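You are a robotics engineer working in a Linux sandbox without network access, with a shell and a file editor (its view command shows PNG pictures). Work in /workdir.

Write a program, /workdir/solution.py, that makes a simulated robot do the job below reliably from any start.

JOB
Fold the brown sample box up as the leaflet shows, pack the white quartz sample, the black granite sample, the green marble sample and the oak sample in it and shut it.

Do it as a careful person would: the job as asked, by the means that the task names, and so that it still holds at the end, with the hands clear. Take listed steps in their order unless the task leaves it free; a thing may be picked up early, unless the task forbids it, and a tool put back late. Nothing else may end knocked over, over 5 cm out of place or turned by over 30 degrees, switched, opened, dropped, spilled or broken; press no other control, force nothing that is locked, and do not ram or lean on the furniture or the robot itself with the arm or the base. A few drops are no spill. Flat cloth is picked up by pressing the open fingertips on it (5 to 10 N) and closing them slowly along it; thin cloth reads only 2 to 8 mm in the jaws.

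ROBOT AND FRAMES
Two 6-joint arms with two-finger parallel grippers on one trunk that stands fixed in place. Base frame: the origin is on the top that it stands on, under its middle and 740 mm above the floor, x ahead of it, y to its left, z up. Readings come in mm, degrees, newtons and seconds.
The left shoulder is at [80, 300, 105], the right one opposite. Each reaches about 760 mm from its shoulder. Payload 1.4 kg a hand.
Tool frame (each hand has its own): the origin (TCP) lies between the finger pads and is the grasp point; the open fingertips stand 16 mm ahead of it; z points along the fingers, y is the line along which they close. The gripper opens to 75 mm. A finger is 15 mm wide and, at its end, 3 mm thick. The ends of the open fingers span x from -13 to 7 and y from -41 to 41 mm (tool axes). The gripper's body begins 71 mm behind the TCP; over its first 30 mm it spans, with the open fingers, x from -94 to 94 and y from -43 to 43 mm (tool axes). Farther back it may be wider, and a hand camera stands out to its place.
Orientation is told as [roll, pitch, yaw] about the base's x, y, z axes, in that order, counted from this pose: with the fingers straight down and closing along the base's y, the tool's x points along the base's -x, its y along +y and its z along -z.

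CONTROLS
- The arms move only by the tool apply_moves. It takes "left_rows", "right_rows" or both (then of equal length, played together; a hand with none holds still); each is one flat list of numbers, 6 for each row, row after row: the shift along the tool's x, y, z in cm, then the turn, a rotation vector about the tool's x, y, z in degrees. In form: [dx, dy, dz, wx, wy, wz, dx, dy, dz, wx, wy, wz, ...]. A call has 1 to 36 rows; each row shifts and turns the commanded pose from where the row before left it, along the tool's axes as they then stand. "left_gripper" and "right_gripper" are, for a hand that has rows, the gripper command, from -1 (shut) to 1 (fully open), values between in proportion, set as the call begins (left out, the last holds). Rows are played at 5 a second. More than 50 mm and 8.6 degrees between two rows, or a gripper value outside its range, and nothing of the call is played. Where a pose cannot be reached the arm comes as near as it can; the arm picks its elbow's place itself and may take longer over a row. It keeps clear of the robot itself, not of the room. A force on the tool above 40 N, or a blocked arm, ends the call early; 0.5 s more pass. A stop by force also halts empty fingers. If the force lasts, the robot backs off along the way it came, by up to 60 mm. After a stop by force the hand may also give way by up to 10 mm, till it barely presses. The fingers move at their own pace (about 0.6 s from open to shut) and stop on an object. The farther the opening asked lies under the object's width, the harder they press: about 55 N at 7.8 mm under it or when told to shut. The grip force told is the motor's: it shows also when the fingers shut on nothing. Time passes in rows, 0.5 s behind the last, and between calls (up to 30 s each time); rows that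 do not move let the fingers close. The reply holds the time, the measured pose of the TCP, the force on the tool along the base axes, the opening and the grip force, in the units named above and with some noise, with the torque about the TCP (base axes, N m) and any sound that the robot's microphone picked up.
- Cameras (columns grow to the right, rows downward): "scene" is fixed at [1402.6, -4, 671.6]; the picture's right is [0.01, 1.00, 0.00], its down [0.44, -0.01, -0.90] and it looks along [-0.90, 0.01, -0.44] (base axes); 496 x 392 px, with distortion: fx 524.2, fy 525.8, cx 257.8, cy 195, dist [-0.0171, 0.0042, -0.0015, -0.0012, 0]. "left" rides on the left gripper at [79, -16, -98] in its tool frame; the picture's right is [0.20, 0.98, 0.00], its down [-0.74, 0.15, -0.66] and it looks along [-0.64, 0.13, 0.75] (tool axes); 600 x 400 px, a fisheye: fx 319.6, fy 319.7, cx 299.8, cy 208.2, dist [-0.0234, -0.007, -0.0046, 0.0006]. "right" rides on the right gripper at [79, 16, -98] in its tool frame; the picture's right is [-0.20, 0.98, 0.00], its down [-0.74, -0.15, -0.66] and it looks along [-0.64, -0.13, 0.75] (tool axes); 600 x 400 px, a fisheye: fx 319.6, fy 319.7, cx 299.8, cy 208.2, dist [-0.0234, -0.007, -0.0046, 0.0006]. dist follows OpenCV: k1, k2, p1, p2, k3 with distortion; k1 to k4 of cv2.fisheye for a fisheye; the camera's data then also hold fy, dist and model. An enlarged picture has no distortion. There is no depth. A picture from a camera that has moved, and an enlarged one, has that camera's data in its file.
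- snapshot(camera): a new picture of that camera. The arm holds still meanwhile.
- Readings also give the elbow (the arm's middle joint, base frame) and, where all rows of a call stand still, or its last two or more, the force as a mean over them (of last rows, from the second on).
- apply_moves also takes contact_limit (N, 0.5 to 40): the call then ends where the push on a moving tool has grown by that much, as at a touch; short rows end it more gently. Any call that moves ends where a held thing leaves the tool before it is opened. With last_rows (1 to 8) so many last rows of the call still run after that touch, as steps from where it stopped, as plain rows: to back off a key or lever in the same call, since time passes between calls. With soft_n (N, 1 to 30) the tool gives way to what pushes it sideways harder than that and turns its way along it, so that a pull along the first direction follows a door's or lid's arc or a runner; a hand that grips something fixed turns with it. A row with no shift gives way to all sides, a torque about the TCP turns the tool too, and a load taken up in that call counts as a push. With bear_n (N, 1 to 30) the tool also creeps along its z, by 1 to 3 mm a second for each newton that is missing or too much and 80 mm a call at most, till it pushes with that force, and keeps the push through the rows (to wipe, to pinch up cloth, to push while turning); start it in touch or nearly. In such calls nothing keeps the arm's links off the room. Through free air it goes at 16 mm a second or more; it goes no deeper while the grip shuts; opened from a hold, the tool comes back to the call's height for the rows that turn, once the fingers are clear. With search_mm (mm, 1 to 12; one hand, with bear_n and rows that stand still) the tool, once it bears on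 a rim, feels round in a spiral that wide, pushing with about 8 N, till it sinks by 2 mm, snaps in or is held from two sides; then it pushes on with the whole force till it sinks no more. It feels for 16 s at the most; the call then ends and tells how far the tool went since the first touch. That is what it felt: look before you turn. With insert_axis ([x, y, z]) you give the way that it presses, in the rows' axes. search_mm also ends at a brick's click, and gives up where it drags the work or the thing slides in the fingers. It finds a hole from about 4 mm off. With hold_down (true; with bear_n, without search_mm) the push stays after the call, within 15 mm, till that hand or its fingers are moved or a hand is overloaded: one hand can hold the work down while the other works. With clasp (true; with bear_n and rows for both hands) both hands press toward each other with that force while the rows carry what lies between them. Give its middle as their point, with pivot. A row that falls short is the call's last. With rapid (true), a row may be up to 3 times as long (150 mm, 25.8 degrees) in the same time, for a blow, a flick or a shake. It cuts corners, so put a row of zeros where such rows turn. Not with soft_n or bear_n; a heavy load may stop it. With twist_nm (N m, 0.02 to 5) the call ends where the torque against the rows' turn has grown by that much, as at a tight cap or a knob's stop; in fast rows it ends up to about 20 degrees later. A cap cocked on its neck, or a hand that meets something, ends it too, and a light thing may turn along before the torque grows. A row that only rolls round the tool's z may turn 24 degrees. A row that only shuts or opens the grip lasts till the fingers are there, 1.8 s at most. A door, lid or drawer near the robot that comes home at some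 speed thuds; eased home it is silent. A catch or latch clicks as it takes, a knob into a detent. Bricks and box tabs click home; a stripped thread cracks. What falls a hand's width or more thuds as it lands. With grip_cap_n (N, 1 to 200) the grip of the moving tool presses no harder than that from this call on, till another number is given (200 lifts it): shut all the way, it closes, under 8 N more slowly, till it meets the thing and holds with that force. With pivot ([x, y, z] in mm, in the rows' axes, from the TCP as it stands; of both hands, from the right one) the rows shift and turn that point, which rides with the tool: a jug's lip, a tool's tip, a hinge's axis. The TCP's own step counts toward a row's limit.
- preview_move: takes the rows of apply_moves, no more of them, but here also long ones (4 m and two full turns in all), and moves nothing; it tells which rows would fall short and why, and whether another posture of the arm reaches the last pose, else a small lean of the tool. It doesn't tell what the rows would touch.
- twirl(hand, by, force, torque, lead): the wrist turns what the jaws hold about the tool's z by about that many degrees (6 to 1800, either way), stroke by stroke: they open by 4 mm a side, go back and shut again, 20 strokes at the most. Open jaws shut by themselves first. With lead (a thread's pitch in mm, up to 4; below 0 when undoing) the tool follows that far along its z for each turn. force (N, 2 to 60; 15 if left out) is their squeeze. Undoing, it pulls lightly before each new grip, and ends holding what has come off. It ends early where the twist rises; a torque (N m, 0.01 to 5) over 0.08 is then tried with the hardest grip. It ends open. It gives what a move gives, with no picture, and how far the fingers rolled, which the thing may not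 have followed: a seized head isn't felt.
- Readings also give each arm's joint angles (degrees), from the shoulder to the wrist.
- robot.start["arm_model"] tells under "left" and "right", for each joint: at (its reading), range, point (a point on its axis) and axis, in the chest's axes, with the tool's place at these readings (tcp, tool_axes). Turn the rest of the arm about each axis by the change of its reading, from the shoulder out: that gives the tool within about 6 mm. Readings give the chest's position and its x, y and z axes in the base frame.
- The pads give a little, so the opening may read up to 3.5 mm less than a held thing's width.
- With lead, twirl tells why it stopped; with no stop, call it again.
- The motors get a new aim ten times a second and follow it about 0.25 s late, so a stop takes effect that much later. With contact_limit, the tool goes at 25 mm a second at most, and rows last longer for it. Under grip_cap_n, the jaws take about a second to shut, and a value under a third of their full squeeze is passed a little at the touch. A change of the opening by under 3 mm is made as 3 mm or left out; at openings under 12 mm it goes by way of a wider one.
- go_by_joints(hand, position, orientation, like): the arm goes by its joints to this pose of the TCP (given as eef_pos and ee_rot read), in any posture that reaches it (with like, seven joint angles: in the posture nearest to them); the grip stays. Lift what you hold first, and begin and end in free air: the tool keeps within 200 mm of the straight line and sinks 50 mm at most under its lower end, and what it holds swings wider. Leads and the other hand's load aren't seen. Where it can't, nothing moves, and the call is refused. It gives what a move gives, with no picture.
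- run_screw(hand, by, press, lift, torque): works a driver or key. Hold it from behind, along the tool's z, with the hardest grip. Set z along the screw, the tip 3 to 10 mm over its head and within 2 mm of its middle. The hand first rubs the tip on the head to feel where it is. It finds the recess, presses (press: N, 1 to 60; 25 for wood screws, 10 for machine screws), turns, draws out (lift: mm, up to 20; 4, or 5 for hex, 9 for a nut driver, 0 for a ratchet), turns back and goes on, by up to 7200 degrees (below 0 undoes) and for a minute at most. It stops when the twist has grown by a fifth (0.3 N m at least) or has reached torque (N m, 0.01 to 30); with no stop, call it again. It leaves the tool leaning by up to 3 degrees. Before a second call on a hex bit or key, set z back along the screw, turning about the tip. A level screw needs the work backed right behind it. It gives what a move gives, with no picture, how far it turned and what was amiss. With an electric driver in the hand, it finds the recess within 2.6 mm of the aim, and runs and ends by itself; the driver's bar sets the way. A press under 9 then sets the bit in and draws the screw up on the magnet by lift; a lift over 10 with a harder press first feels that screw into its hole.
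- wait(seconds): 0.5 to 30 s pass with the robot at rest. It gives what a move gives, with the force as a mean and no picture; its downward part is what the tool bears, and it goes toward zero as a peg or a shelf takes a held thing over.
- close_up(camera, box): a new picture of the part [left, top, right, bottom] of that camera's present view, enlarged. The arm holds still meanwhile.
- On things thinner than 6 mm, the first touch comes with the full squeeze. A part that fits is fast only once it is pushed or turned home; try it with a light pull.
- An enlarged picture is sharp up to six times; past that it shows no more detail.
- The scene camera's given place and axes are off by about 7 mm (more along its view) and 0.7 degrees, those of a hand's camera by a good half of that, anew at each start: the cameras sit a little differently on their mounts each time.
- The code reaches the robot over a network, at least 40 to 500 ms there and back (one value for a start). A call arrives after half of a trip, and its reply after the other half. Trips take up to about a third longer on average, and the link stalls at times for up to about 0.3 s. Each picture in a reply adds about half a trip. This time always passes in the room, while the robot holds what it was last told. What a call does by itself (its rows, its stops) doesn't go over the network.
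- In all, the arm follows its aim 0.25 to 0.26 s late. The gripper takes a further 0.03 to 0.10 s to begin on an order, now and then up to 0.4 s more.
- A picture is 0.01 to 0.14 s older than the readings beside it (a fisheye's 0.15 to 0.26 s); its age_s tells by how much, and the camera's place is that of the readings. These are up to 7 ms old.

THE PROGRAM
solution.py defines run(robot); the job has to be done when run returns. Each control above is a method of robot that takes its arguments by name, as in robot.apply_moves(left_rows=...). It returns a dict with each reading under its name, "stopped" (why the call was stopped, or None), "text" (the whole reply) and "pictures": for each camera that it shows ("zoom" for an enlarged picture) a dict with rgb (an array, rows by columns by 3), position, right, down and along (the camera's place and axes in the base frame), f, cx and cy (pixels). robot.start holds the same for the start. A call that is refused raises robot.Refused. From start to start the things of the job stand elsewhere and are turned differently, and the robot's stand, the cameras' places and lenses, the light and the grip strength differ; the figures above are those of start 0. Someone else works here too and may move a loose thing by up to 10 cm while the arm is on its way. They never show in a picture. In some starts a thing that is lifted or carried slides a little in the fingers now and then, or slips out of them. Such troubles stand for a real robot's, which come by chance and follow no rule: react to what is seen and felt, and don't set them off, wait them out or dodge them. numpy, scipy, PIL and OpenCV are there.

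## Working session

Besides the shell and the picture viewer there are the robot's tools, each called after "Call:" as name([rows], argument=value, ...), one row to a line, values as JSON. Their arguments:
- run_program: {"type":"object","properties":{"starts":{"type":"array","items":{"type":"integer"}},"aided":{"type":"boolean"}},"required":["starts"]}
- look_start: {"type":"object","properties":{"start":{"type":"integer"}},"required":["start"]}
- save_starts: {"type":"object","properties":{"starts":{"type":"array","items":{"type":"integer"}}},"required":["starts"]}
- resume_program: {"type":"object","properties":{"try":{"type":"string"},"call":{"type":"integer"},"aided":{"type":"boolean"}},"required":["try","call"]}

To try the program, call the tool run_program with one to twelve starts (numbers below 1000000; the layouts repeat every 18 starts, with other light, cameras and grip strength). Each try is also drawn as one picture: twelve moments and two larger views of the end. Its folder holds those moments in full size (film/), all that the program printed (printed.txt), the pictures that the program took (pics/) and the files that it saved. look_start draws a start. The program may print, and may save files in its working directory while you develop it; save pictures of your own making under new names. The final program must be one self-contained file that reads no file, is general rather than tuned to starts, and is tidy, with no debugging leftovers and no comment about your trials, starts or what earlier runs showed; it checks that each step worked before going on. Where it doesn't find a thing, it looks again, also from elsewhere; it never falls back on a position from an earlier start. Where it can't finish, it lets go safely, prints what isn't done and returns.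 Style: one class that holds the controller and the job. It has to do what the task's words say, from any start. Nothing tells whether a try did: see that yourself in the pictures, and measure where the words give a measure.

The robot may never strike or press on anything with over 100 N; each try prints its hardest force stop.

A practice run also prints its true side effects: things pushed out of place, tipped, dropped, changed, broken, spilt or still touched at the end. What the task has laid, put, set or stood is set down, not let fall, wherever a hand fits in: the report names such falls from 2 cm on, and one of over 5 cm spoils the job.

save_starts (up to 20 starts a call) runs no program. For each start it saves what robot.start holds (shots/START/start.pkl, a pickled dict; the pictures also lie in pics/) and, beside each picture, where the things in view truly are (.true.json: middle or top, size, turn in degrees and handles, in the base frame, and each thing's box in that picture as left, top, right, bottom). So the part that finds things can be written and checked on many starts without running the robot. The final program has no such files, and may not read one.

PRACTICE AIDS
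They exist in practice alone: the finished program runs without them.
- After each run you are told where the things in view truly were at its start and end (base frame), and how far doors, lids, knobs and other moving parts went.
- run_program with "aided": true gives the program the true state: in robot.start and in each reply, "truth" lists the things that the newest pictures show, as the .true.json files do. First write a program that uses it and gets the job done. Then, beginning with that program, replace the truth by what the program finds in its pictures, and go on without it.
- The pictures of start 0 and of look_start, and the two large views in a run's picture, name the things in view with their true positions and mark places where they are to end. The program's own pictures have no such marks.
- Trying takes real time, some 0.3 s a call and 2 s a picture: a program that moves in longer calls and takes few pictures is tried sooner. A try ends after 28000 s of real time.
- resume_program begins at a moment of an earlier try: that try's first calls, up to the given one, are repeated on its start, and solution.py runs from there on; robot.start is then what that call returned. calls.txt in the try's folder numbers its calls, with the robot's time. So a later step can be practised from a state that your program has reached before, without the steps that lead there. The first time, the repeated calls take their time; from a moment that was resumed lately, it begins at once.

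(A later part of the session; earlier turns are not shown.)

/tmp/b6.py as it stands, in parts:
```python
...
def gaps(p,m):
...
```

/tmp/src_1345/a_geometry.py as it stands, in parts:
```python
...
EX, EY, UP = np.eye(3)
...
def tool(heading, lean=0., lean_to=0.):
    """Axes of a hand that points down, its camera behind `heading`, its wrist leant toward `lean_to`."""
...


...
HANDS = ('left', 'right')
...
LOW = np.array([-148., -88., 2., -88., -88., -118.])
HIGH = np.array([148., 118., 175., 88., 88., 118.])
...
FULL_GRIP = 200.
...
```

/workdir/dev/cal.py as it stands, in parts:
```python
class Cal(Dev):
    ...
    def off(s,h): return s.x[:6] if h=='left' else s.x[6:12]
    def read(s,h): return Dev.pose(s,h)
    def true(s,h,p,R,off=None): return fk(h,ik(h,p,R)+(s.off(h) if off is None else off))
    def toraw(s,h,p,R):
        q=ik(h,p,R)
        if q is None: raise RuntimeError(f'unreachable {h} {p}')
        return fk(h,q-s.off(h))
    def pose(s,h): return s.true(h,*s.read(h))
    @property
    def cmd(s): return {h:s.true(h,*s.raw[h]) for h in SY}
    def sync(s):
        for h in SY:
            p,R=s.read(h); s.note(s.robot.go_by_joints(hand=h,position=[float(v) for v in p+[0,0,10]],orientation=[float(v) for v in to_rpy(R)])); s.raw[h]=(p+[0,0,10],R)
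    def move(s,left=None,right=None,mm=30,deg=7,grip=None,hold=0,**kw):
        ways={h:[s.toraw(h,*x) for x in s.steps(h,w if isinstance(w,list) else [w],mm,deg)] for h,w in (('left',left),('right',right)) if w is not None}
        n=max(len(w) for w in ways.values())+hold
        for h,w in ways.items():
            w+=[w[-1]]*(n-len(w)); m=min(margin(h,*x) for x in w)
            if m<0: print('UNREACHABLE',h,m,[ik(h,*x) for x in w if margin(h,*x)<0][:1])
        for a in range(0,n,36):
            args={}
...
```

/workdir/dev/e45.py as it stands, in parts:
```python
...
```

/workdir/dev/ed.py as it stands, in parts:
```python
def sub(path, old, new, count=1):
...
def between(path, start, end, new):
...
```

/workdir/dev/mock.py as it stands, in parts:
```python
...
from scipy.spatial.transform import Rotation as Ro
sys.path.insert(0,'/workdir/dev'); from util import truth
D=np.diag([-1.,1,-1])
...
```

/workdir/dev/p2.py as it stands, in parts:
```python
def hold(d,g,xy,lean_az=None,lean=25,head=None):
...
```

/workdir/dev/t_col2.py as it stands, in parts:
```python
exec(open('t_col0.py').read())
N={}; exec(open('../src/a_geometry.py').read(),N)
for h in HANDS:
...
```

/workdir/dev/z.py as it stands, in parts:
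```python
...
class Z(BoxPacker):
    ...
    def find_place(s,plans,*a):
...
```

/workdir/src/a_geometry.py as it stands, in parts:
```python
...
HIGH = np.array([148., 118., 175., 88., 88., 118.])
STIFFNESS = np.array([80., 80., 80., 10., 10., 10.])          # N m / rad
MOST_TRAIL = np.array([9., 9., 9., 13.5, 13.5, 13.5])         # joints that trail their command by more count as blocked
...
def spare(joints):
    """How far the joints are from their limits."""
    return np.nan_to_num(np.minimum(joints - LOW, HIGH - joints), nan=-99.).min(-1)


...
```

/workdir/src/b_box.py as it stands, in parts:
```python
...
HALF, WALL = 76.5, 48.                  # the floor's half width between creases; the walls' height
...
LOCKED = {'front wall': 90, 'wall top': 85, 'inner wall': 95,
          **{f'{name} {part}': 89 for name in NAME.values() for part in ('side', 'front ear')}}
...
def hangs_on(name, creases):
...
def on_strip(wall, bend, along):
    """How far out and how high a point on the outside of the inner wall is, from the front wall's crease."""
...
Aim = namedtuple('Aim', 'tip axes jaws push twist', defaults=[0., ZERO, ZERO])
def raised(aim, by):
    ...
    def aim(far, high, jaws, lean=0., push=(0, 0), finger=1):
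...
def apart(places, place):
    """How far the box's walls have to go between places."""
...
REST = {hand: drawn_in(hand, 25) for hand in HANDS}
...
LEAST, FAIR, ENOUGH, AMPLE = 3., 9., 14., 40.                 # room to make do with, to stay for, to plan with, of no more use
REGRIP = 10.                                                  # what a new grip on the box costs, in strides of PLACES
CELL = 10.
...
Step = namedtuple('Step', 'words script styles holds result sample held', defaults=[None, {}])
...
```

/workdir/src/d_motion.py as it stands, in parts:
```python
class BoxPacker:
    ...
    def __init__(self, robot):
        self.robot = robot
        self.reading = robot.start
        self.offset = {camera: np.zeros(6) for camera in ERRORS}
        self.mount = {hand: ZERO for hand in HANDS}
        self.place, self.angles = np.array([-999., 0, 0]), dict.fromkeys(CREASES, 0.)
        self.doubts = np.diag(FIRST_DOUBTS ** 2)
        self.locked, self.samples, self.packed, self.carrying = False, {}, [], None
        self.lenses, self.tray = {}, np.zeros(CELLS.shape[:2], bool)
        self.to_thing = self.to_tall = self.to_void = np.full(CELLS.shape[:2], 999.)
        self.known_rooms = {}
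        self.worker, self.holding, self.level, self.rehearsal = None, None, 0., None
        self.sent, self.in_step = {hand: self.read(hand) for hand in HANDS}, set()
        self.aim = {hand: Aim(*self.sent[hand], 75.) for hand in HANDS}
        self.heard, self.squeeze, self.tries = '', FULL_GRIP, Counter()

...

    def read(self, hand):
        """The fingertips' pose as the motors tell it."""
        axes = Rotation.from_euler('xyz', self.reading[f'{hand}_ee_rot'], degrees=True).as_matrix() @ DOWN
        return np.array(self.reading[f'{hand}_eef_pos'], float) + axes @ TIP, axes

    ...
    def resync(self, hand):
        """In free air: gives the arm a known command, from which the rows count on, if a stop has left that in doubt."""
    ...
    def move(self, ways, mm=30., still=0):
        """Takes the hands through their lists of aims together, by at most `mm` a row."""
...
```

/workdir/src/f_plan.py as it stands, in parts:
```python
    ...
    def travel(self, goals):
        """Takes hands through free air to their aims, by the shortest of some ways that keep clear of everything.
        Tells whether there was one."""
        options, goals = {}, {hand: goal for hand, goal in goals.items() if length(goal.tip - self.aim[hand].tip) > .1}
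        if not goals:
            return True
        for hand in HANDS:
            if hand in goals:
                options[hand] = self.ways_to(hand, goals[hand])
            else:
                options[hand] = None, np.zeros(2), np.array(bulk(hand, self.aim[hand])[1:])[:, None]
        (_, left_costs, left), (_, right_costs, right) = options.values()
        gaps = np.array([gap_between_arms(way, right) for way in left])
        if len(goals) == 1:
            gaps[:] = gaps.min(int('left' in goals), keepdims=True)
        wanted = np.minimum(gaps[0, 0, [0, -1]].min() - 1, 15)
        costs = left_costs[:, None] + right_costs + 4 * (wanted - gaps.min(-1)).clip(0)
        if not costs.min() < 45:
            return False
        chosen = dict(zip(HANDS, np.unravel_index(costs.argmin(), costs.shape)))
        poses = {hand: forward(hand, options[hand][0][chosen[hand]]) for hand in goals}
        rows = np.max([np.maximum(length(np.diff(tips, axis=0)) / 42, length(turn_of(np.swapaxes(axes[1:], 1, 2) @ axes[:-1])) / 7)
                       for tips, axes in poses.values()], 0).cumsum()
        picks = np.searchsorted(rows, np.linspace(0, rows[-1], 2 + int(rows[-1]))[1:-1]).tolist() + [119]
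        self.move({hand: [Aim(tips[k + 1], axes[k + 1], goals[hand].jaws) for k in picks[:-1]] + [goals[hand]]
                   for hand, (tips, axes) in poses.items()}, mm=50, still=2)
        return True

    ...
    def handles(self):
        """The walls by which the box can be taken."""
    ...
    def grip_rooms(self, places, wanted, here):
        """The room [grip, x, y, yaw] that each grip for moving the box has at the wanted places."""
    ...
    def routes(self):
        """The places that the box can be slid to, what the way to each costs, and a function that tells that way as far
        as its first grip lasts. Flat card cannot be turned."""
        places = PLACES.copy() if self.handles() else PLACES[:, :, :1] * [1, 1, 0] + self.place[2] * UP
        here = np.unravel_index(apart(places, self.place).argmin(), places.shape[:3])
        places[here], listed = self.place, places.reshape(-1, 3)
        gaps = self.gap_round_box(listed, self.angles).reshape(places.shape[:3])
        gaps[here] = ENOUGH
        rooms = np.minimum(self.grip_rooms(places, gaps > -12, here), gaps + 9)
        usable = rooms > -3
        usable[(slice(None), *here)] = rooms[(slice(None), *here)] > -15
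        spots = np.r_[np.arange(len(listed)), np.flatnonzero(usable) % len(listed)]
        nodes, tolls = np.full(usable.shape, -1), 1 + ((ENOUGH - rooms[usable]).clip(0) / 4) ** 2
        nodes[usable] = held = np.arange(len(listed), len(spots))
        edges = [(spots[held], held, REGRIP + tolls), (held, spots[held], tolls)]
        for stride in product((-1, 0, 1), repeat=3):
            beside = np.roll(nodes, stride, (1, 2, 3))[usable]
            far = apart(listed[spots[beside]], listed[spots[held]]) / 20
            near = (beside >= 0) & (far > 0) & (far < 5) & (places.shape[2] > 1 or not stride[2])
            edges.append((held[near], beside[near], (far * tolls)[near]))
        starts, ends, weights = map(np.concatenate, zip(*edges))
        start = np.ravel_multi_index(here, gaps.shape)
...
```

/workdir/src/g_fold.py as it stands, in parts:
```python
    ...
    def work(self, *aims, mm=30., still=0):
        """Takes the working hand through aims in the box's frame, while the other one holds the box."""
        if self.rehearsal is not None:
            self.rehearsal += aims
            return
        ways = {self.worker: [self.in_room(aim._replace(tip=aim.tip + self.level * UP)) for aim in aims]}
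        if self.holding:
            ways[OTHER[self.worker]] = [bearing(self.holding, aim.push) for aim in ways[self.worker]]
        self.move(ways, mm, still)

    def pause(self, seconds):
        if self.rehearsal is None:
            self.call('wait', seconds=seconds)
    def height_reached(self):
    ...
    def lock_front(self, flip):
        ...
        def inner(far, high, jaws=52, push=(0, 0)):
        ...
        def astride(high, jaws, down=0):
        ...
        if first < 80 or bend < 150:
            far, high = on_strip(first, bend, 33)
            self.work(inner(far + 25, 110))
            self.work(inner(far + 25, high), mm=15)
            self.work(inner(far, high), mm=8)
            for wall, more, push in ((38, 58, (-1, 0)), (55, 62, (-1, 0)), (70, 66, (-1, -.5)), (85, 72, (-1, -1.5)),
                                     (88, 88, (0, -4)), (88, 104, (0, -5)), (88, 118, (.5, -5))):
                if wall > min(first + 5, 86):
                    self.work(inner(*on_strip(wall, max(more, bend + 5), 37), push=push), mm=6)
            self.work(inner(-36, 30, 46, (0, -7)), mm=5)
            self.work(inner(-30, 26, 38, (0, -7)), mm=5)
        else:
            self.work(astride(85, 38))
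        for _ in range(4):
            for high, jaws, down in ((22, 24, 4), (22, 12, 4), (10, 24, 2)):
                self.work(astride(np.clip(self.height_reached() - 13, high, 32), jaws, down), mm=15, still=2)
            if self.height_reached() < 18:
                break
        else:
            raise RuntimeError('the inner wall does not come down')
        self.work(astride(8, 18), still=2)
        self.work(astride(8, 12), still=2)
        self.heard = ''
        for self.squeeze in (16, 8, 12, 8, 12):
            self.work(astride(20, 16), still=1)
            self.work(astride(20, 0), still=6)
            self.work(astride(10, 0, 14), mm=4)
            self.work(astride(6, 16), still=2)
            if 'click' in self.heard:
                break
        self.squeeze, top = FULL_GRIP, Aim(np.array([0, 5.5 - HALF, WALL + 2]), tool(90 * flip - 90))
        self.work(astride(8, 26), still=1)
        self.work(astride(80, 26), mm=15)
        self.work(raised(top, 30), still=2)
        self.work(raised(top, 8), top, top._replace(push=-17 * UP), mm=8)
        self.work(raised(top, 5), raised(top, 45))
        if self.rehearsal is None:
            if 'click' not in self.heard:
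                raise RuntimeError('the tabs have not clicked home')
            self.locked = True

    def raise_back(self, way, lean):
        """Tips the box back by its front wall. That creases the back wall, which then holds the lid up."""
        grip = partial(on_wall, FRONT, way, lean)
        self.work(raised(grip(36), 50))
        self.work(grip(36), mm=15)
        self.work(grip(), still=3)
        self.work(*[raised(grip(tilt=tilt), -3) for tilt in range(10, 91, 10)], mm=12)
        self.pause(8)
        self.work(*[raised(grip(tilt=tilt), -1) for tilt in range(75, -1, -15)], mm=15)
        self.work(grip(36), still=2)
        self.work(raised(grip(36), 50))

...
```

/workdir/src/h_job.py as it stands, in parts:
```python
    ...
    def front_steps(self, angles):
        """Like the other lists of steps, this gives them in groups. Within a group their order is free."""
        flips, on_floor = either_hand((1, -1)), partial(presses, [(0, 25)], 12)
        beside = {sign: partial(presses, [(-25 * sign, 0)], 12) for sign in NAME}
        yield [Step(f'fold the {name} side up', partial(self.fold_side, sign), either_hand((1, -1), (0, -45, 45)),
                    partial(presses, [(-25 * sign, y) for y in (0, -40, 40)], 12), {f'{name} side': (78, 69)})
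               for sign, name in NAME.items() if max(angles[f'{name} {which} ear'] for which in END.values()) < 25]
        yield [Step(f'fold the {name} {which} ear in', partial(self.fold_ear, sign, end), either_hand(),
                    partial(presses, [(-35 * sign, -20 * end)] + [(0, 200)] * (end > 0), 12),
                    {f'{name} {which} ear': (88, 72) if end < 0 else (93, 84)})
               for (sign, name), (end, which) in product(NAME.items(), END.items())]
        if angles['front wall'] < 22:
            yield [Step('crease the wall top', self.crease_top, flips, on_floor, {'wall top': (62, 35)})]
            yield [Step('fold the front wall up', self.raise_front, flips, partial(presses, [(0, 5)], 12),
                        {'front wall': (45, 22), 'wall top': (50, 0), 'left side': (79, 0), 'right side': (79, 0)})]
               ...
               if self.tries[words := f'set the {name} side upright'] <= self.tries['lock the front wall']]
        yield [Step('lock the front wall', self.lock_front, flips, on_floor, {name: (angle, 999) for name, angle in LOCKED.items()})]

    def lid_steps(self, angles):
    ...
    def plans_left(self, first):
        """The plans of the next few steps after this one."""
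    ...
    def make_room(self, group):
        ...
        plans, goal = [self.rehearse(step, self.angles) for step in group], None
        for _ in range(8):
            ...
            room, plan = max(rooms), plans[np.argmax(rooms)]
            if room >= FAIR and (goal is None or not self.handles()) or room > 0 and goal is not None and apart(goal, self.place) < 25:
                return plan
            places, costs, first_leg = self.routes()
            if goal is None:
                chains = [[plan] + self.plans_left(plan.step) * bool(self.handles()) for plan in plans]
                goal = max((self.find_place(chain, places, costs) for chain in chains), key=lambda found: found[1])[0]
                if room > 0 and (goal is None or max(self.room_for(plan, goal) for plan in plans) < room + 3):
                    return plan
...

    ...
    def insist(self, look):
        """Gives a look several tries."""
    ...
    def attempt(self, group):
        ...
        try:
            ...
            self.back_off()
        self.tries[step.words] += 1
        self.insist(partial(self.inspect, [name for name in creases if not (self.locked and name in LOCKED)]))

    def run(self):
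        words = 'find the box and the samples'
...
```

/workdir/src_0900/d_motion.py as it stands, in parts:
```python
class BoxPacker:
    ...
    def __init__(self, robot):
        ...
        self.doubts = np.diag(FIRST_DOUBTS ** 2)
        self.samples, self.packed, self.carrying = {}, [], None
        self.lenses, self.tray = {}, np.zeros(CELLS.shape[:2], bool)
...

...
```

View /workdir/pics/tmp.png

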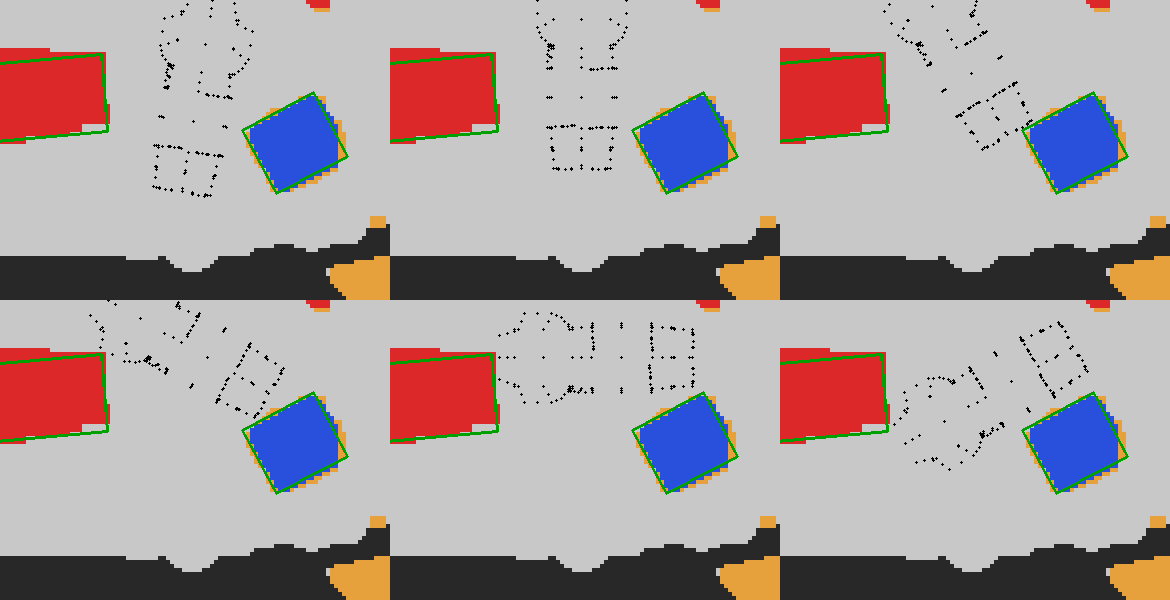

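```bash
cd /workdir && cp -r src /tmp/src_1440 && cat > /tmp/f1.py <<'E'
import sys; sys.path.insert(0,'/workdir/dev')
from ed import *
# reach margin
sub('a_geometry','''    """How far the joints are from their limits."""
    return np.nan_to_num(np.minimum(joints - LOW, HIGH - joints), nan=-99.).min(-1)''','''    """How far the joints are from their limits, and the elbow from being stretched."""
    return np.nan_to_num(np.minimum(joints - LOW - STRETCHED, HIGH - joints), nan=-99.).min(-1)''')
sub('a_geometry','''STIFFNESS = np''','''STRETCHED = np.array([0., 0., 32., 0., 0., 0.])
STIFFNESS = np''')
# locked
sub('d_motion','''self.locked, self.samples, self.packed, self.carrying = False, {}, [], None''','''self.samples, self.packed, self.carrying = {}, [], None''')
sub('d_motion','''    def read(self, hand):''','''    @property
    def locked(self):
        return 'click' in self.heard

    def read(self, hand):''')
between('g_fold','''                    self.work(inner(*on_strip(wall, max(more''','''    def raise_back''','''                    self.work(inner(*on_strip(wall, max(more, bend + 5), 37), push=push), mm=6)
            on_ears = self.height_reached()
            for force in (17, 21, 24):
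                self.work(inner(-38, 44, 52, (0, -force)), mm=5)
                self.work(inner(-30, 42, 38, (0, -force)), mm=5)
                self.work(astride(38, 24, force - 5), mm=15, still=2)
                self.work(astride(32, 12, 4), mm=15, still=2)
                if self.height_reached() < on_ears + 1:
                    break
        else:
            self.work(astride(85, 38))
        for _ in range(4):
            for high, jaws, down in ((22, 24, 4), (22, 12, 4), (10, 24, 2)):
                self.work(astride(np.clip(self.height_reached() - 13, high, 32), jaws, down), mm=15, still=2)
            if self.height_reached() < 18:
                break
        else:
            raise RuntimeError('the inner wall does not come down')
        self.work(astride(8, 18), still=2)
        self.work(astride(8, 12), still=2)
        for self.squeeze in (16, 8, 12, 8, 12):
            if self.heard.count('click') > 1:
                break
            self.work(astride(20, 16), still=1)
            self.work(astride(20, 0), still=6)
            if self.heard.count('click') < 2:
                self.work(astride(10, 0, 14), astride(10, 0), mm=4)
            self.work(astride(8, 16), still=2)
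        self.squeeze, top = FULL_GRIP, Aim(np.array([0, 5.5 - HALF, WALL + 2]), tool(90 * flip - 90))
        self.work(astride(8, 26), still=1)
        self.work(astride(80, 26), mm=15)
        self.work(raised(top, 30), still=2)
        self.work(raised(top, 8), top, top._replace(push=-17 * UP), mm=8)
        self.work(raised(top, 5), raised(top, 45))
        if self.rehearsal is None and not self.locked:
            raise RuntimeError('the tabs have not clicked home')

''')
sub('h_job','''        yield [Step('lock the front wall', self.lock_front, flips, on_floor, {name: (angle, 999) for name, angle in LOCKED.items()})]''',
'''        yield [Step('lock the front wall', self.lock_front, flips, on_floor,
                    {name: (angle, 999 if hangs_on(name, ['front wall']) else None) for name, angle in LOCKED.items()})]''')
sub('h_job','''        self.tries[step.words] += 1
        self.insist(partial(self.inspect, [name for name in creases if not (self.locked and name in LOCKED)]))''',
'''        self.tries[step.words] += 1
        known = LOCKED if self.locked else {}
        self.angles = {**self.angles, **known}
        self.insist(partial(self.inspect, [name for name in creases if name not in known]))''')
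# holder leaves last
sub('h_job','''        if self.holding:
            hold, self.holding = self.holding, None
            self.move({helper: [raised(hold, 0), raised(hold, 80 - hold.tip[2])]})
        for hand in HANDS:
            self.resync(hand)
''','''        self.resync(self.worker)
        if self.holding:
            self.travel({self.worker: REST[self.worker]._replace(jaws=self.aim[self.worker].jaws)})
            hold, self.holding = self.holding, None
            self.move({helper: [raised(hold, 0), raised(hold, max(80 - hold.tip[2], 30))]})
        self.resync(helper)
''')
sub('f_plan','''        wanted = np.minimum(gaps[0, 0, [0, -1]].min() - 1, 15)
        costs = left_costs[:, None] + right_costs + 4 * (wanted - gaps.min(-1)).clip(0)''',
'''        gone = np.arange(gaps.shape[-1])
        wanted = np.minimum(gaps[0, 0, 0] + gone, gaps[0, 0, -1] + gone[::-1]).clip(max=20) - 1
        costs = left_costs[:, None] + right_costs + 4 * (wanted - gaps).max(-1).clip(0)''')
# routes keep off things
sub('f_plan','''        gaps[here] = ENOUGH
        rooms = np.minimum(self.grip_rooms(places, gaps > -12, here), gaps + 9)
''','''        gaps[here] = BERTH
        rooms = self.grip_rooms(places, gaps > -12, here)
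''')
sub('f_plan','''        nodes, tolls = np.full(usable.shape, -1), 1 + ((ENOUGH - rooms[usable]).clip(0) / 4) ** 2
''','''        nodes, tolls = np.full(usable.shape, -1), (1 + ((ENOUGH - rooms).clip(0) / 4) ** 2 + ((BERTH - gaps).clip(0) / 5) ** 2)[usable]
''')
sub('b_box','''REGRIP = 10. ''','''BERTH = 28.                                                   # what the sliding box should keep between itself and other things
REGRIP = 10. ''')
sub('h_job','''            if room >= FAIR and (goal is None or not self.handles()) or room > 0 and goal is not None and apart(goal, self.place) < 25:
                return plan
            places, costs, first_leg = self.routes()
            if goal is None:
                chains = [[plan] + self.plans_left(plan.step) * bool(self.handles()) for plan in plans]
                goal = max((self.find_place(chain, places, costs) for chain in chains), key=lambda found: found[1])[0]
''','''            arrived = goal is not None and apart(goal, self.place) < 25
            if room >= FAIR and (goal is None or not self.handles()) or room > 0 and arrived:
                return plan
            places, costs, first_leg = self.routes()
            if goal is None or arrived:
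                new = apart(places, self.place) >= 30 * arrived
                chains = [[plan] + self.plans_left(plan.step) * bool(self.handles()) for plan in plans]
                goal = max((self.find_place(chain, places[new], costs[new]) for chain in chains), key=lambda found: found[1])[0]
''')
E
python3 /tmp/f1.py; grep -n "locked" dev/z.py dev/mock*.py dev/off.py dev/m*.sh | cut -c1-200; cat dev/mockall.sh; cat dev/mock.py | head -60; grep -n "def shut_lid" -A22 src/g_fold.py | tail -8; sed -n '/DO shut the lid/,/inspect/p' runs/104_start1/log.txt | cut -c1-170
```

```text
dev/z.py:103:        m=re.search(r'row (\d+) \((\w+) hand\): the arm was blocked',str(t))
#!/bin/bash
# mockall.sh layouts...
cd /workdir/dev; cat ../src/[a-x]_*.py z.py e44.py zm.py > /tmp/solm.py; mkdir -p /tmp/mk
printf '%s\n' "$@" | OMP_NUM_THREADS=1 SOL=/tmp/solm.py xargs -P2 -I{} sh -c 'timeout 1500 python3 mock.py run {} > /tmp/mk/{}.txt 2>&1'
# dry run of solution.py on a perfect robot (no physics): mock.py [func] [start]
import sys,pickle,json,copy,numpy as np,os,io,contextlib
from scipy.spatial.transform import Rotation as Ro
sys.path.insert(0,'/workdir/dev'); from util import truth
D=np.diag([-1.,1,-1])
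class M:
    class Refused(Exception): pass
    def __init__(s,n):
        s.start=pickle.load(open(f'/workdir/shots/{n}/start.pkl','rb')); s.r={k:v for k,v in s.start.items() if k!='pictures'}; s.r['text']=''; s.r['stopped']=None
        s.start['truth']=list(truth(n).values()); s.pics=s.start['pictures']; s.n=n
    def out(s): s.r['time_s']+=1; return copy.deepcopy(s.r)
    def go_by_joints(s,hand,position,orientation,like=None): s.r[hand+'_eef_pos']=position; s.r[hand+'_ee_rot']=orientation; return s.out()
    def apply_moves(s,**k):
        for h in('left','right'):
            if h+'_gripper' in k: s.r[h+'_opening']=(k[h+'_gripper']+1)*37.5; assert h+'_rows' in k
            if h+'_rows' in k:
                p=np.array(s.r[h+'_eef_pos'],float); R=Ro.from_euler('xyz',s.r[h+'_ee_rot'],degrees=True).as_matrix()@D
                rows=np.reshape(k[h+'_rows'],(-1,6)); assert len(rows)<=36
                for w in rows:
                    assert np.linalg.norm(w[:3])<5 and np.linalg.norm(w[3:])<8.6
                    p=p+R@w[:3]*10; R=R@Ro.from_rotvec(np.radians(w[3:])).as_matrix()
                s.r[h+'_eef_pos']=list(p); s.r[h+'_ee_rot']=list(Ro.from_matrix(R@D).as_euler('xyz',degrees=True))
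        s.r['time_s']+=len(rows)/5
        return dict(s.out(),text='heard: click' if k.get('grip_cap_n',200)<20 else '')
    def wait(s,seconds): s.r['time_s']+=seconds; return s.out()
    def snapshot(s,camera): return dict(s.out(),pictures={camera:s.pics[camera]})
    def close_up(s,camera,box): return dict(s.out(),pictures={'zoom':s.pics[camera]})
os.makedirs('/tmp/mock',exist_ok=True); os.chdir('/tmp/mock')
g={}; exec(compile(open(os.environ.get('SOL','/workdir/solution.py')).read(),'solution.py','exec'),g)
g['MOCK']=True
for n in (eval('['+sys.argv[2]+']') if len(sys.argv)>2 else [6]):
    m=M(n); print('--- start',n)
    if g.get('STATE'):
        st=pickle.loads(bytes.fromhex(g['STATE']))
        for h,(p,R) in st['sent'].items(): m.go_by_joints(h,list(p-R@g['TIP']),list(Ro.from_matrix(R@D).as_euler('xyz',degrees=True)))
        m.start=m.out()
    g[sys.argv[1] if len(sys.argv)>1 else 'run'](m); print('time %.0f'%m.r['time_s'])
322-        self.work(at(78, 104, 16, off=30), mm=10)
323-        self.hold_lid(86, 3)
324-        self.work(raised(drawn_back(at(78, 104, 16, off=30), 30), 20))
325-
326-    def press_lid(self, flip):
327-        """Presses with one finger on the lid and one on the front wall, which leaves the lid flush."""
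328-        at = across(-HALF * EY, -EY, flip)
329-        self.work(at(-2, 100, 24))
[500 1182s] DO shut the lid  right (315, -90, 0) room 17 hold 0,-17,97 z-0,-44,-90 up0,-44
[503 1191s] track at 257,-161,0 err 7,3,-0 s0.54/219 l0.65/82
[506 1201s] track at 257,-161,0 err 7,3,-0 r0.43/115 BW 91/45
[507 1203s]    0,-92,118 e0,-1,-2 F-0,-1,1 op0 H-0,-0,-2 | BW=45 lid=62 | box -7,-3,0
[508 1205s]    -0,-60,85 e-0,1,-0 F0,2,0 op0 H-0,-1,-2 | lid=69 flap=101 | box -7,-3,0
[509 1207s]    0,-65,56 e0,2,-1 F-0,1,2 op0 H-0,-2,-4 | lid=79 flap=107 | box -7,-2,0
[510 1209s]    -0,-96,62 e-0,1,-0 F-0,-1,1 op0 H-0,-0,-2 | lid=84 flap=92 | box -7,-2,0
[511 1210s]    -1,-119,100 e-1,1,-2 F0,-2,1 op0 H-0,0,-2 | lid=91 flap=88 | box -7,-2,0
[515 1216s] track at 257,-160,0 err 7,2,0 s0.46/179 r0.51/193
[515 1216s] measure True 2 s0.45/179 r0.52/193 BW 89 lid 89
[515 1216s] inspect at 257,-160,0 err 7,1,0 s0.45/179 r0.52/193 BW 89/87 lid 89/91
```

```bash
cd /workdir && sed -i 's/raised(hold, max(80 - hold.tip\[2\], 30))/raised(hold, 80 - hold.tip[2])/' src/h_job.py && sed -i "s/text='heard: click' if/text='heard: click, click' if/" dev/mock.py && echo "TRIES=3; MOVES=9; OVERRIDE=False; STOP_AT='back wall'" > dev/e45.py && dev/res.sh 104_start5 215 e45.py && (nohup dev/mockall.sh 13 5 0 3 4 7 10 14 16 17 1 2 6 8 9 11 12 15 > /dev/null 2>&1 &)
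```

```text
104_start5
```

Call:
resume_program(try="104_start5", call=215, aided=true)

```text
start 5: the program ran to its end; ended at 819 s after 90 calls; force stops 0; side effects: none; picture: runs/105_start5/film.png
truly, at the start (base frame, mm): brown sample box middle [244.0, 43.0, 2.0], turned -115.0 degrees; white quartz sample middle [189.0, -234.0, 14.0], turned 24.0 degrees; black granite sample middle [305.0, -282.0, 14.0], turned 24.0 degrees; green marble sample middle [260.0, -197.0, 14.0], turned 32.0 degrees; oak sample middle [234.0, -319.0, 14.0], turned 25.0 degrees; box leaflet middle [354.0, 428.0, 133.0], turned -85.0 degrees; blue sample tray middle [247.0, -258.0, 6.0], turned 28.0 degrees; brown sample box right lid wing middle [386.0, -124.0, 2.0], turned to 0.0 degrees (shut 90.0, open 0.0); brown sample box right back ear middle [292.0, -91.0, 2.0], turned to 0.0 degrees (shut 90.0, open 0.0); brown sample box lid flap middle [504.0, -79.0, 2.0], turned to 0.0 degrees (shut 90.0, open 0.0); brown sample box lid middle [422.0, -41.0, 2.0], turned to 0.0 degrees (shut 90.0, open 0.0); red t-shirt middle [670.0, -331.0, 34.0], its own corners (two of the hem, then the upper outer ends) [[648.0, -361.0, 1.0], [659.0, -303.0, 1.0], [638.0, -237.0, 1.0], [714.0, -381.0, 1.0]], the middle of its top edge [674.0, -296.0, 60.0], 17% lying open; brown sample box left front ear middle [194.0, 177.0, 2.0], turned to -0.0 degrees (shut 90.0, open 0.0); brown sample box back wall middle [335.0, 0.0, 2.0], turned to -0.0 degrees (shut 90.0, open 0.0); brown sample box right side middle [201.0, -48.0, 2.0], turned to -0.0 degrees (shut 90.0, open 0.0); brown sample box left side middle [287.0, 134.0, 2.0], turned to -0.0 degrees (shut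 90.0, open 0.0)
truly, at the end (base frame, mm): brown sample box middle [410.0, -99.0, 2.0], turned 31.0 degrees; white quartz sample middle [210.0, -250.0, 14.0], turned 13.0 degrees; brown sample box inside top [409.0, -97.0, 3.0], turned 31.0 degrees; black granite sample middle [314.0, -319.0, 14.0], turned 13.0 degrees; green marble sample middle [286.0, -227.0, 14.0], turned 21.0 degrees; oak sample middle [237.0, -342.0, 14.0], turned 14.0 degrees; brown sample box left back ear middle [330.0, -64.0, 26.0], turned to 93.2 degrees (shut 90.0, open 0.0); brown sample box back wall middle [358.0, -13.0, 2.0], turned to 0.0 degrees (shut 90.0, open 0.0); brown sample box right back ear middle [415.0, -11.0, 26.0], turned to 92.3 degrees (shut 90.0, open 0.0); brown sample box lid middle [308.0, 69.0, 2.0], turned to -0.0 degrees (shut 90.0, open 0.0); brown sample box left side middle [344.0, -139.0, 26.0], turned to 89.0 degrees (shut 90.0, open 0.0); brown sample box left lid wing middle [229.0, 24.0, 2.0], turned to 0.1 degrees (shut 90.0, open 0.0); brown sample box right side middle [476.0, -59.0, 26.0], turned to 89.0 degrees (shut 90.0, open 0.0); brown sample box right lid wing middle [384.0, 118.0, 2.0], turned to 0.1 degrees (shut 90.0, open 0.0); brown sample box wall top middle [448.0, -162.0, 50.0], turned to 85.7 degrees (shut 90.0, open 0.0); brown sample box inner wall middle [446.0, -158.0, 26.0], turned to 93.4 degrees (shut 90.0, open 0.0)
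truly, parts that move: brown sample box right lid wing turns from 90 (shut) to 0 (open) degrees: 0 at the start, 0 to 0.1 on the way, 0.1 at the end; brown sample box right back ear turns from 90 (shut) to 0 (open) degrees: 0 at the start, -1.3 to 172 on the way, 92.3 at the end; brown sample box lid flap turns from 90 (shut) to 0 (open) degrees: 0 at the start, 0 to 0.1 on the way, 0.1 at the end; brown sample box lid turns from 90 (shut) to 0 (open) degrees: 0 at the start, -0.1 to 0.4 on the way, -0 at the end; brown sample box left front ear turns from 90 (shut) to 0 (open) degrees: -0 at the start, -1.9 to 169.9 on the way, 89.6 at the end; brown sample box back wall turns from 90 (shut) to 0 (open) degrees: -0 at the start, -0.6 to 0.2 on the way, 0 at the end; brown sample box right side turns from 90 (shut) to 0 (open) degrees: -0 at the start, -0 to 134.9 on the way, 89 at the end; brown sample box left side turns from 90 (shut) to 0 (open) degrees: -0 at the start, -0 to 135.3 on the way, 89 at the end
END {'lock the front wall': 2} after lock the front wall
```

```bash
cd /workdir && cut -c1-150 runs/105_start5/log.txt | head -100
```

```text
[215 646s] STEP lock the front wall 1 cpu 0
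[215 646s] DO lock the front wall  right (1,) room 18 hold 0,25,2 z-0,-62,-79 up-44,-44
[218 653s] track at 409,-99,31 err -1,-3,-0 s0.49/248 l0.46/234
[221 661s] track at 410,-100,31 err -2,-2,-0 r0.54/122
[222 663s]    -13,-170,108 e-1,-2,-2 F0,0,1 op52 H-0,-1,-13 | | box 3,1,0
[223 665s]    -14,-169,77 e-2,-2,1 F0,0,-0 op52 H-0,-1,-13 | | box 3,1,0
[224 666s]    -13,-146,76 e-1,-3,0 F-0,0,-0 op52 H-0,-1,-13 | WT=42 | box 3,1,0
[225 668s]    -12,-112,78 e-0,-0,-2 F-0,1,1 op52 H-0,-1,-13 | FW=57 WT=62 | box 3,1,0
[226 670s]    -12,-89,78 e-0,-0,-0 F0,1,-0 op52 H-0,-1,-12 | FW=65 WT=72 IW=3 | box 3,1,0
[227 672s]    -13,-68,66 e-1,-1,-2 F-0,1,-1 op52 H-0,-1,-12 | FW=78 WT=80 LFE=99 RFE=99 | box 3,1,0
[228 673s]    -12,-62,52 e-0,-1,-2 F0,-0,-3 op52 H0,-0,-12 | FW=85 WT=86 IW=8 LS=88 LFE=109 RS=88 RFE=110 | box 3,1,0
[229 674s]    -12,-61,46 e-0,-0,2 F0,-1,-6 op52 H0,-0,-12 | WT=92 LS=92 RS=92 | box 3,1,0
[230 676s]    -12,-62,45 e-0,1,10 F0,-1,-9 op52 H0,-0,-13 | | box 3,1,0
[231 678s]    -12,-62,43 e-0,2,-1 F0,-2,-17 op52 H0,-0,-13 | IW=11 | box 3,1,0
[232 679s]    -12,-62,43 e-0,4,1 F0,-2,-17 op41 H0,-0,-13 | WT=87 IW=16 | box 3,1,0
[233 681s]    -12,-66,46 e0,1,8 F0,-0,-15 op27 H0,-0,-13 | FW=88 WT=84 IW=20 | box 3,1,0
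[234 683s]    -12,-70,49 e-0,3,17 F0,-1,-11 op13 H0,-1,-13 | FW=90 WT=89 IW=8 | box 3,2,0
[235 684s]    -11,-86,49 e1,-21,5 F1,0,-22 op51 H0,-0,-13 | LFE=112 | box 3,2,0
[236 686s]    -11,-79,48 e1,-14,6 F1,0,-23 op38 H0,-0,-13 | | box 3,2,0
[237 688s]    -11,-73,47 e1,-6,9 F1,1,-20 op24 H0,-0,-13 | | box 3,2,0
[238 690s]    -12,-72,49 e-0,1,17 F0,-0,-11 op13 H0,-1,-13 | WT=91 LFE=108 RFE=107 | box 3,1,0
[239 692s]    -11,-87,48 e1,-22,4 F1,0,-25 op51 H0,-0,-13 | | box 3,2,0
[240 694s]    -12,-81,47 e0,-15,5 F1,-0,-25 op38 H0,-0,-13 | | box 3,2,0
[241 695s]    -12,-74,47 e0,-7,9 F1,1,-22 op24 H0,-0,-13 | | box 3,2,0
[242 698s]    -12,-72,48 e-0,1,16 F0,-0,-11 op13 H0,-1,-13 | FW=88 LFE=106 | box 3,1,0
[243 699s]    -12,-72,48 e0,-5,16 F0,0,-11 op24 H0,-0,-13 | FW=91 | box 3,1,0
[244 700s]    -12,-73,48 e-0,-0,16 F0,-0,-10 op13 H0,-0,-13 | FW=87 WT=94 LFE=102 RFE=100 | box 3,1,0
[245 702s]    -12,-75,49 e0,-8,17 F0,1,-9 op24 H0,-0,-13 | | box 3,1,0
[246 703s]    -12,-75,48 e0,-8,16 F0,1,-10 op24 H0,-0,-13 | | box 3,1,0
[247 705s]    -12,-74,48 e0,-1,16 F0,-0,-10 op13 H0,-0,-13 | LFE=94 RFE=98 | box 3,1,0
[248 706s]    -12,-74,48 e0,-7,16 F0,1,-8 op24 H0,-0,-13 | FW=89 LFE=96 RFE=100 | box 3,1,0
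[249 708s]    -12,-74,48 e0,-7,16 F0,1,-10 op24 H0,-0,-13 | | box 3,1,0
[250 709s]    -12,-73,48 e-0,-0,16 F0,-0,-10 op13 H0,-0,-13 | FW=87 IW=11 LFE=93 RFE=96 | box 3,1,0
[251 711s]    -12,-72,47 e0,-5,15 F0,1,-8 op24 H0,-0,-13 | FW=90 LFE=95 | box 3,1,0
[252 712s]    -12,-72,46 e0,-5,14 F0,0,-9 op24 H0,-0,-13 | WT=96 | box 3,1,0
[253 714s]    -12,-72,46 e-0,1,14 F0,-0,-10 op14 H0,-0,-13 | IW=15 LFE=93 | box 3,1,0
[254 715s]    -12,-71,45 e0,-4,13 F0,0,-7 op23 H0,-0,-13 | RFE=93 | box 3,1,0
Trying to lock the front wall: the inner wall does not come down.
[261 729s] track at 410,-99,31 err -2,-3,-0 s0.48/276 r0.42/237 WT 42/52
[261 729s] measure True 2 s0.52/276 r0.51/202 FW 54 WT 59 IW -6
[261 729s] inspect at 410,-99,31 err -2,-3,-0 s0.52/276 r0.51/202 FW 54/52 WT 59/52 IW -6/7
[261 729s] STEP lock the front wall 1 cpu 10
[261 729s] DO lock the front wall  right (1,) room 18 hold 0,25,2 z-0,-62,-79 up-44,-44
[264 743s] track at 410,-99,31 err -2,-3,-0 s0.52/255 l0.45/233 IW -5/7
[267 751s] track at 410,-100,31 err -2,-2,-0 r0.47/106 IW -5/7
[268 754s]    -12,-147,108 e0,-2,-2 F-0,0,1 op52 H-0,-0,-13 | FW=52 WT=52 IW=7 LS=80 LFE=90 RS=80 RFE=91 | box 2,1,0
[269 755s]    -12,-146,79 e0,-1,0 F-0,0,-0 op52 H-0,-0,-13 | | box 2,1,0
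[270 757s]    -13,-121,79 e-1,-1,1 F-0,0,-0 op52 H-0,-0,-13 | | box 2,1,0
[271 759s]    -12,-89,79 e0,-1,1 F-0,1,-1 op52 H0,-1,-13 | FW=69 WT=62 | box 2,1,0
[272 760s]    -12,-69,66 e0,-2,-2 F0,1,-1 op52 H0,-1,-13 | FW=80 WT=73 IW=9 LFE=97 RFE=98 | box 2,1,0
[273 762s]    -12,-63,51 e0,-3,-3 F0,-0,-3 op52 H0,-0,-12 | FW=86 WT=82 IW=14 LS=88 LFE=106 RS=88 RFE=106 | box 2,1,0
[274 763s]    -11,-61,44 e1,0,1 F0,-1,-5 op52 H0,-0,-12 | WT=88 LS=92 RS=92 | box 2,1,0
[275 764s]    -12,-63,43 e0,1,9 F0,-1,-8 op52 H0,-0,-13 | | box 2,1,0
[276 766s]    -12,-63,42 e0,1,-2 F0,-2,-16 op52 H-0,-0,-13 | IW=18 | box 2,1,0
[277 768s]    -12,-62,41 e0,4,-1 F0,-2,-16 op40 H0,-0,-12 | WT=80 IW=27 | box 2,1,0
[278 770s]    -12,-67,23 e-0,0,-15 F-0,0,-6 op22 H0,-0,-13 | FW=89 WT=98 IW=57 LFE=90 RFE=90 | box 2,1,0
[279 772s]    -12,-70,24 e-0,3,-8 F-0,-1,-1 op15 H0,-0,-13 | WT=79 IW=87 LS=89 RS=89 | box 2,1,0
[280 773s]    -12,-66,15 e-0,1,-7 F-0,-0,-1 op24 H0,-0,-13 | WT=86 IW=71 | box 2,1,0
[281 775s]    -12,-71,16 e-0,2,-6 F-0,-1,-2 op14 H0,-0,-13 | WT=72 IW=99 | box 2,1,0
[282 777s]    -13,-66,8 e-1,1,-2 F0,-1,-1 op24 H0,-0,-13 | WT=79 IW=83 | box 2,1,0
[283 778s]    -13,-69,9 e-1,1,1 F0,-0,-0 op18 H0,-0,-13 | IW=90 | box 2,1,0
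[284 780s] STOPPED stopped in row 3 (right hand): the held thing left the tool; the commanded pose is now the measured one
[285 781s]    -13,-72,9 e-1,1,1 F0,-0,-0 op11 H-0,-0,-13 | WT=70 IW=108 | box 3,1,0
[286 783s]    -13,-72,17 e-1,-1,-3 F0,-0,1 op16 H-0,-0,-13 | | box 3,1,0
[287 785s]    -13,-73,17 e-1,-0,-3 F0,0,1 op9 H-0,-0,-13 | WT=73 | box 3,1,0
[288 787s]    -13,-74,17 e-1,-1,7 F0,-0,-3 op9 H-0,-0,-13 | | box 3,1,0
[289 789s]    -13,-72,10 e-1,-1,2 F0,0,-1 op16 H-0,-0,-13 | WT=76 IW=103 | box 3,1,0
[290 790s]    -13,-72,18 e-1,-1,-2 F-0,0,1 op16 H-0,-0,-13 | | box 3,1,0
[291 792s]    -11,-73,22 e1,-0,2 F-0,-0,-1 op9 H-0,-0,-13 | | box 3,1,0
[292 795s] heard: click, click
[292 795s]    -10,-73,13 e2,0,3 F-0,-0,-1 op9 H-0,-0,-13 | WT=83 IW=98 | box 3,1,0
[293 796s]    -11,-72,10 e1,-1,2 F-0,0,-1 op16 H-0,-0,-13 | | box 3,1,0
[294 798s]    -11,-67,9 e1,-1,1 F-0,0,-1 op26 H-0,-0,-13 | | box 3,1,0
[295 800s]    -12,-67,77 e-0,-0,-3 F0,-0,1 op26 H-0,-0,-13 | | box 3,1,0
[296 801s]    0,-71,77 e0,0,-3 F0,0,1 op0 H-0,-0,-13 | | box 3,1,0
[297 804s]    1,-71,49 e1,0,-1 F0,-0,-17 op0 H-0,-0,-12 | WT=86 IW=94 | box 3,1,0
[298 806s]    2,-72,94 e2,-1,-1 F-0,0,0 op0 H-0,-0,-13 | | box 3,1,0
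[305 817s] track at 410,-99,31 err -1,-3,0 s0.51/245 l0.45/287
[305 817s] measure True 2 s0.51/245 l0.46/287
[305 817s] inspect at 410,-99,31 err -1,-3,0 s0.51/245 l0.46/287
[305 817s] STEP fold the back wall up 1 cpu 14
[305 817s] END cpu 14
```

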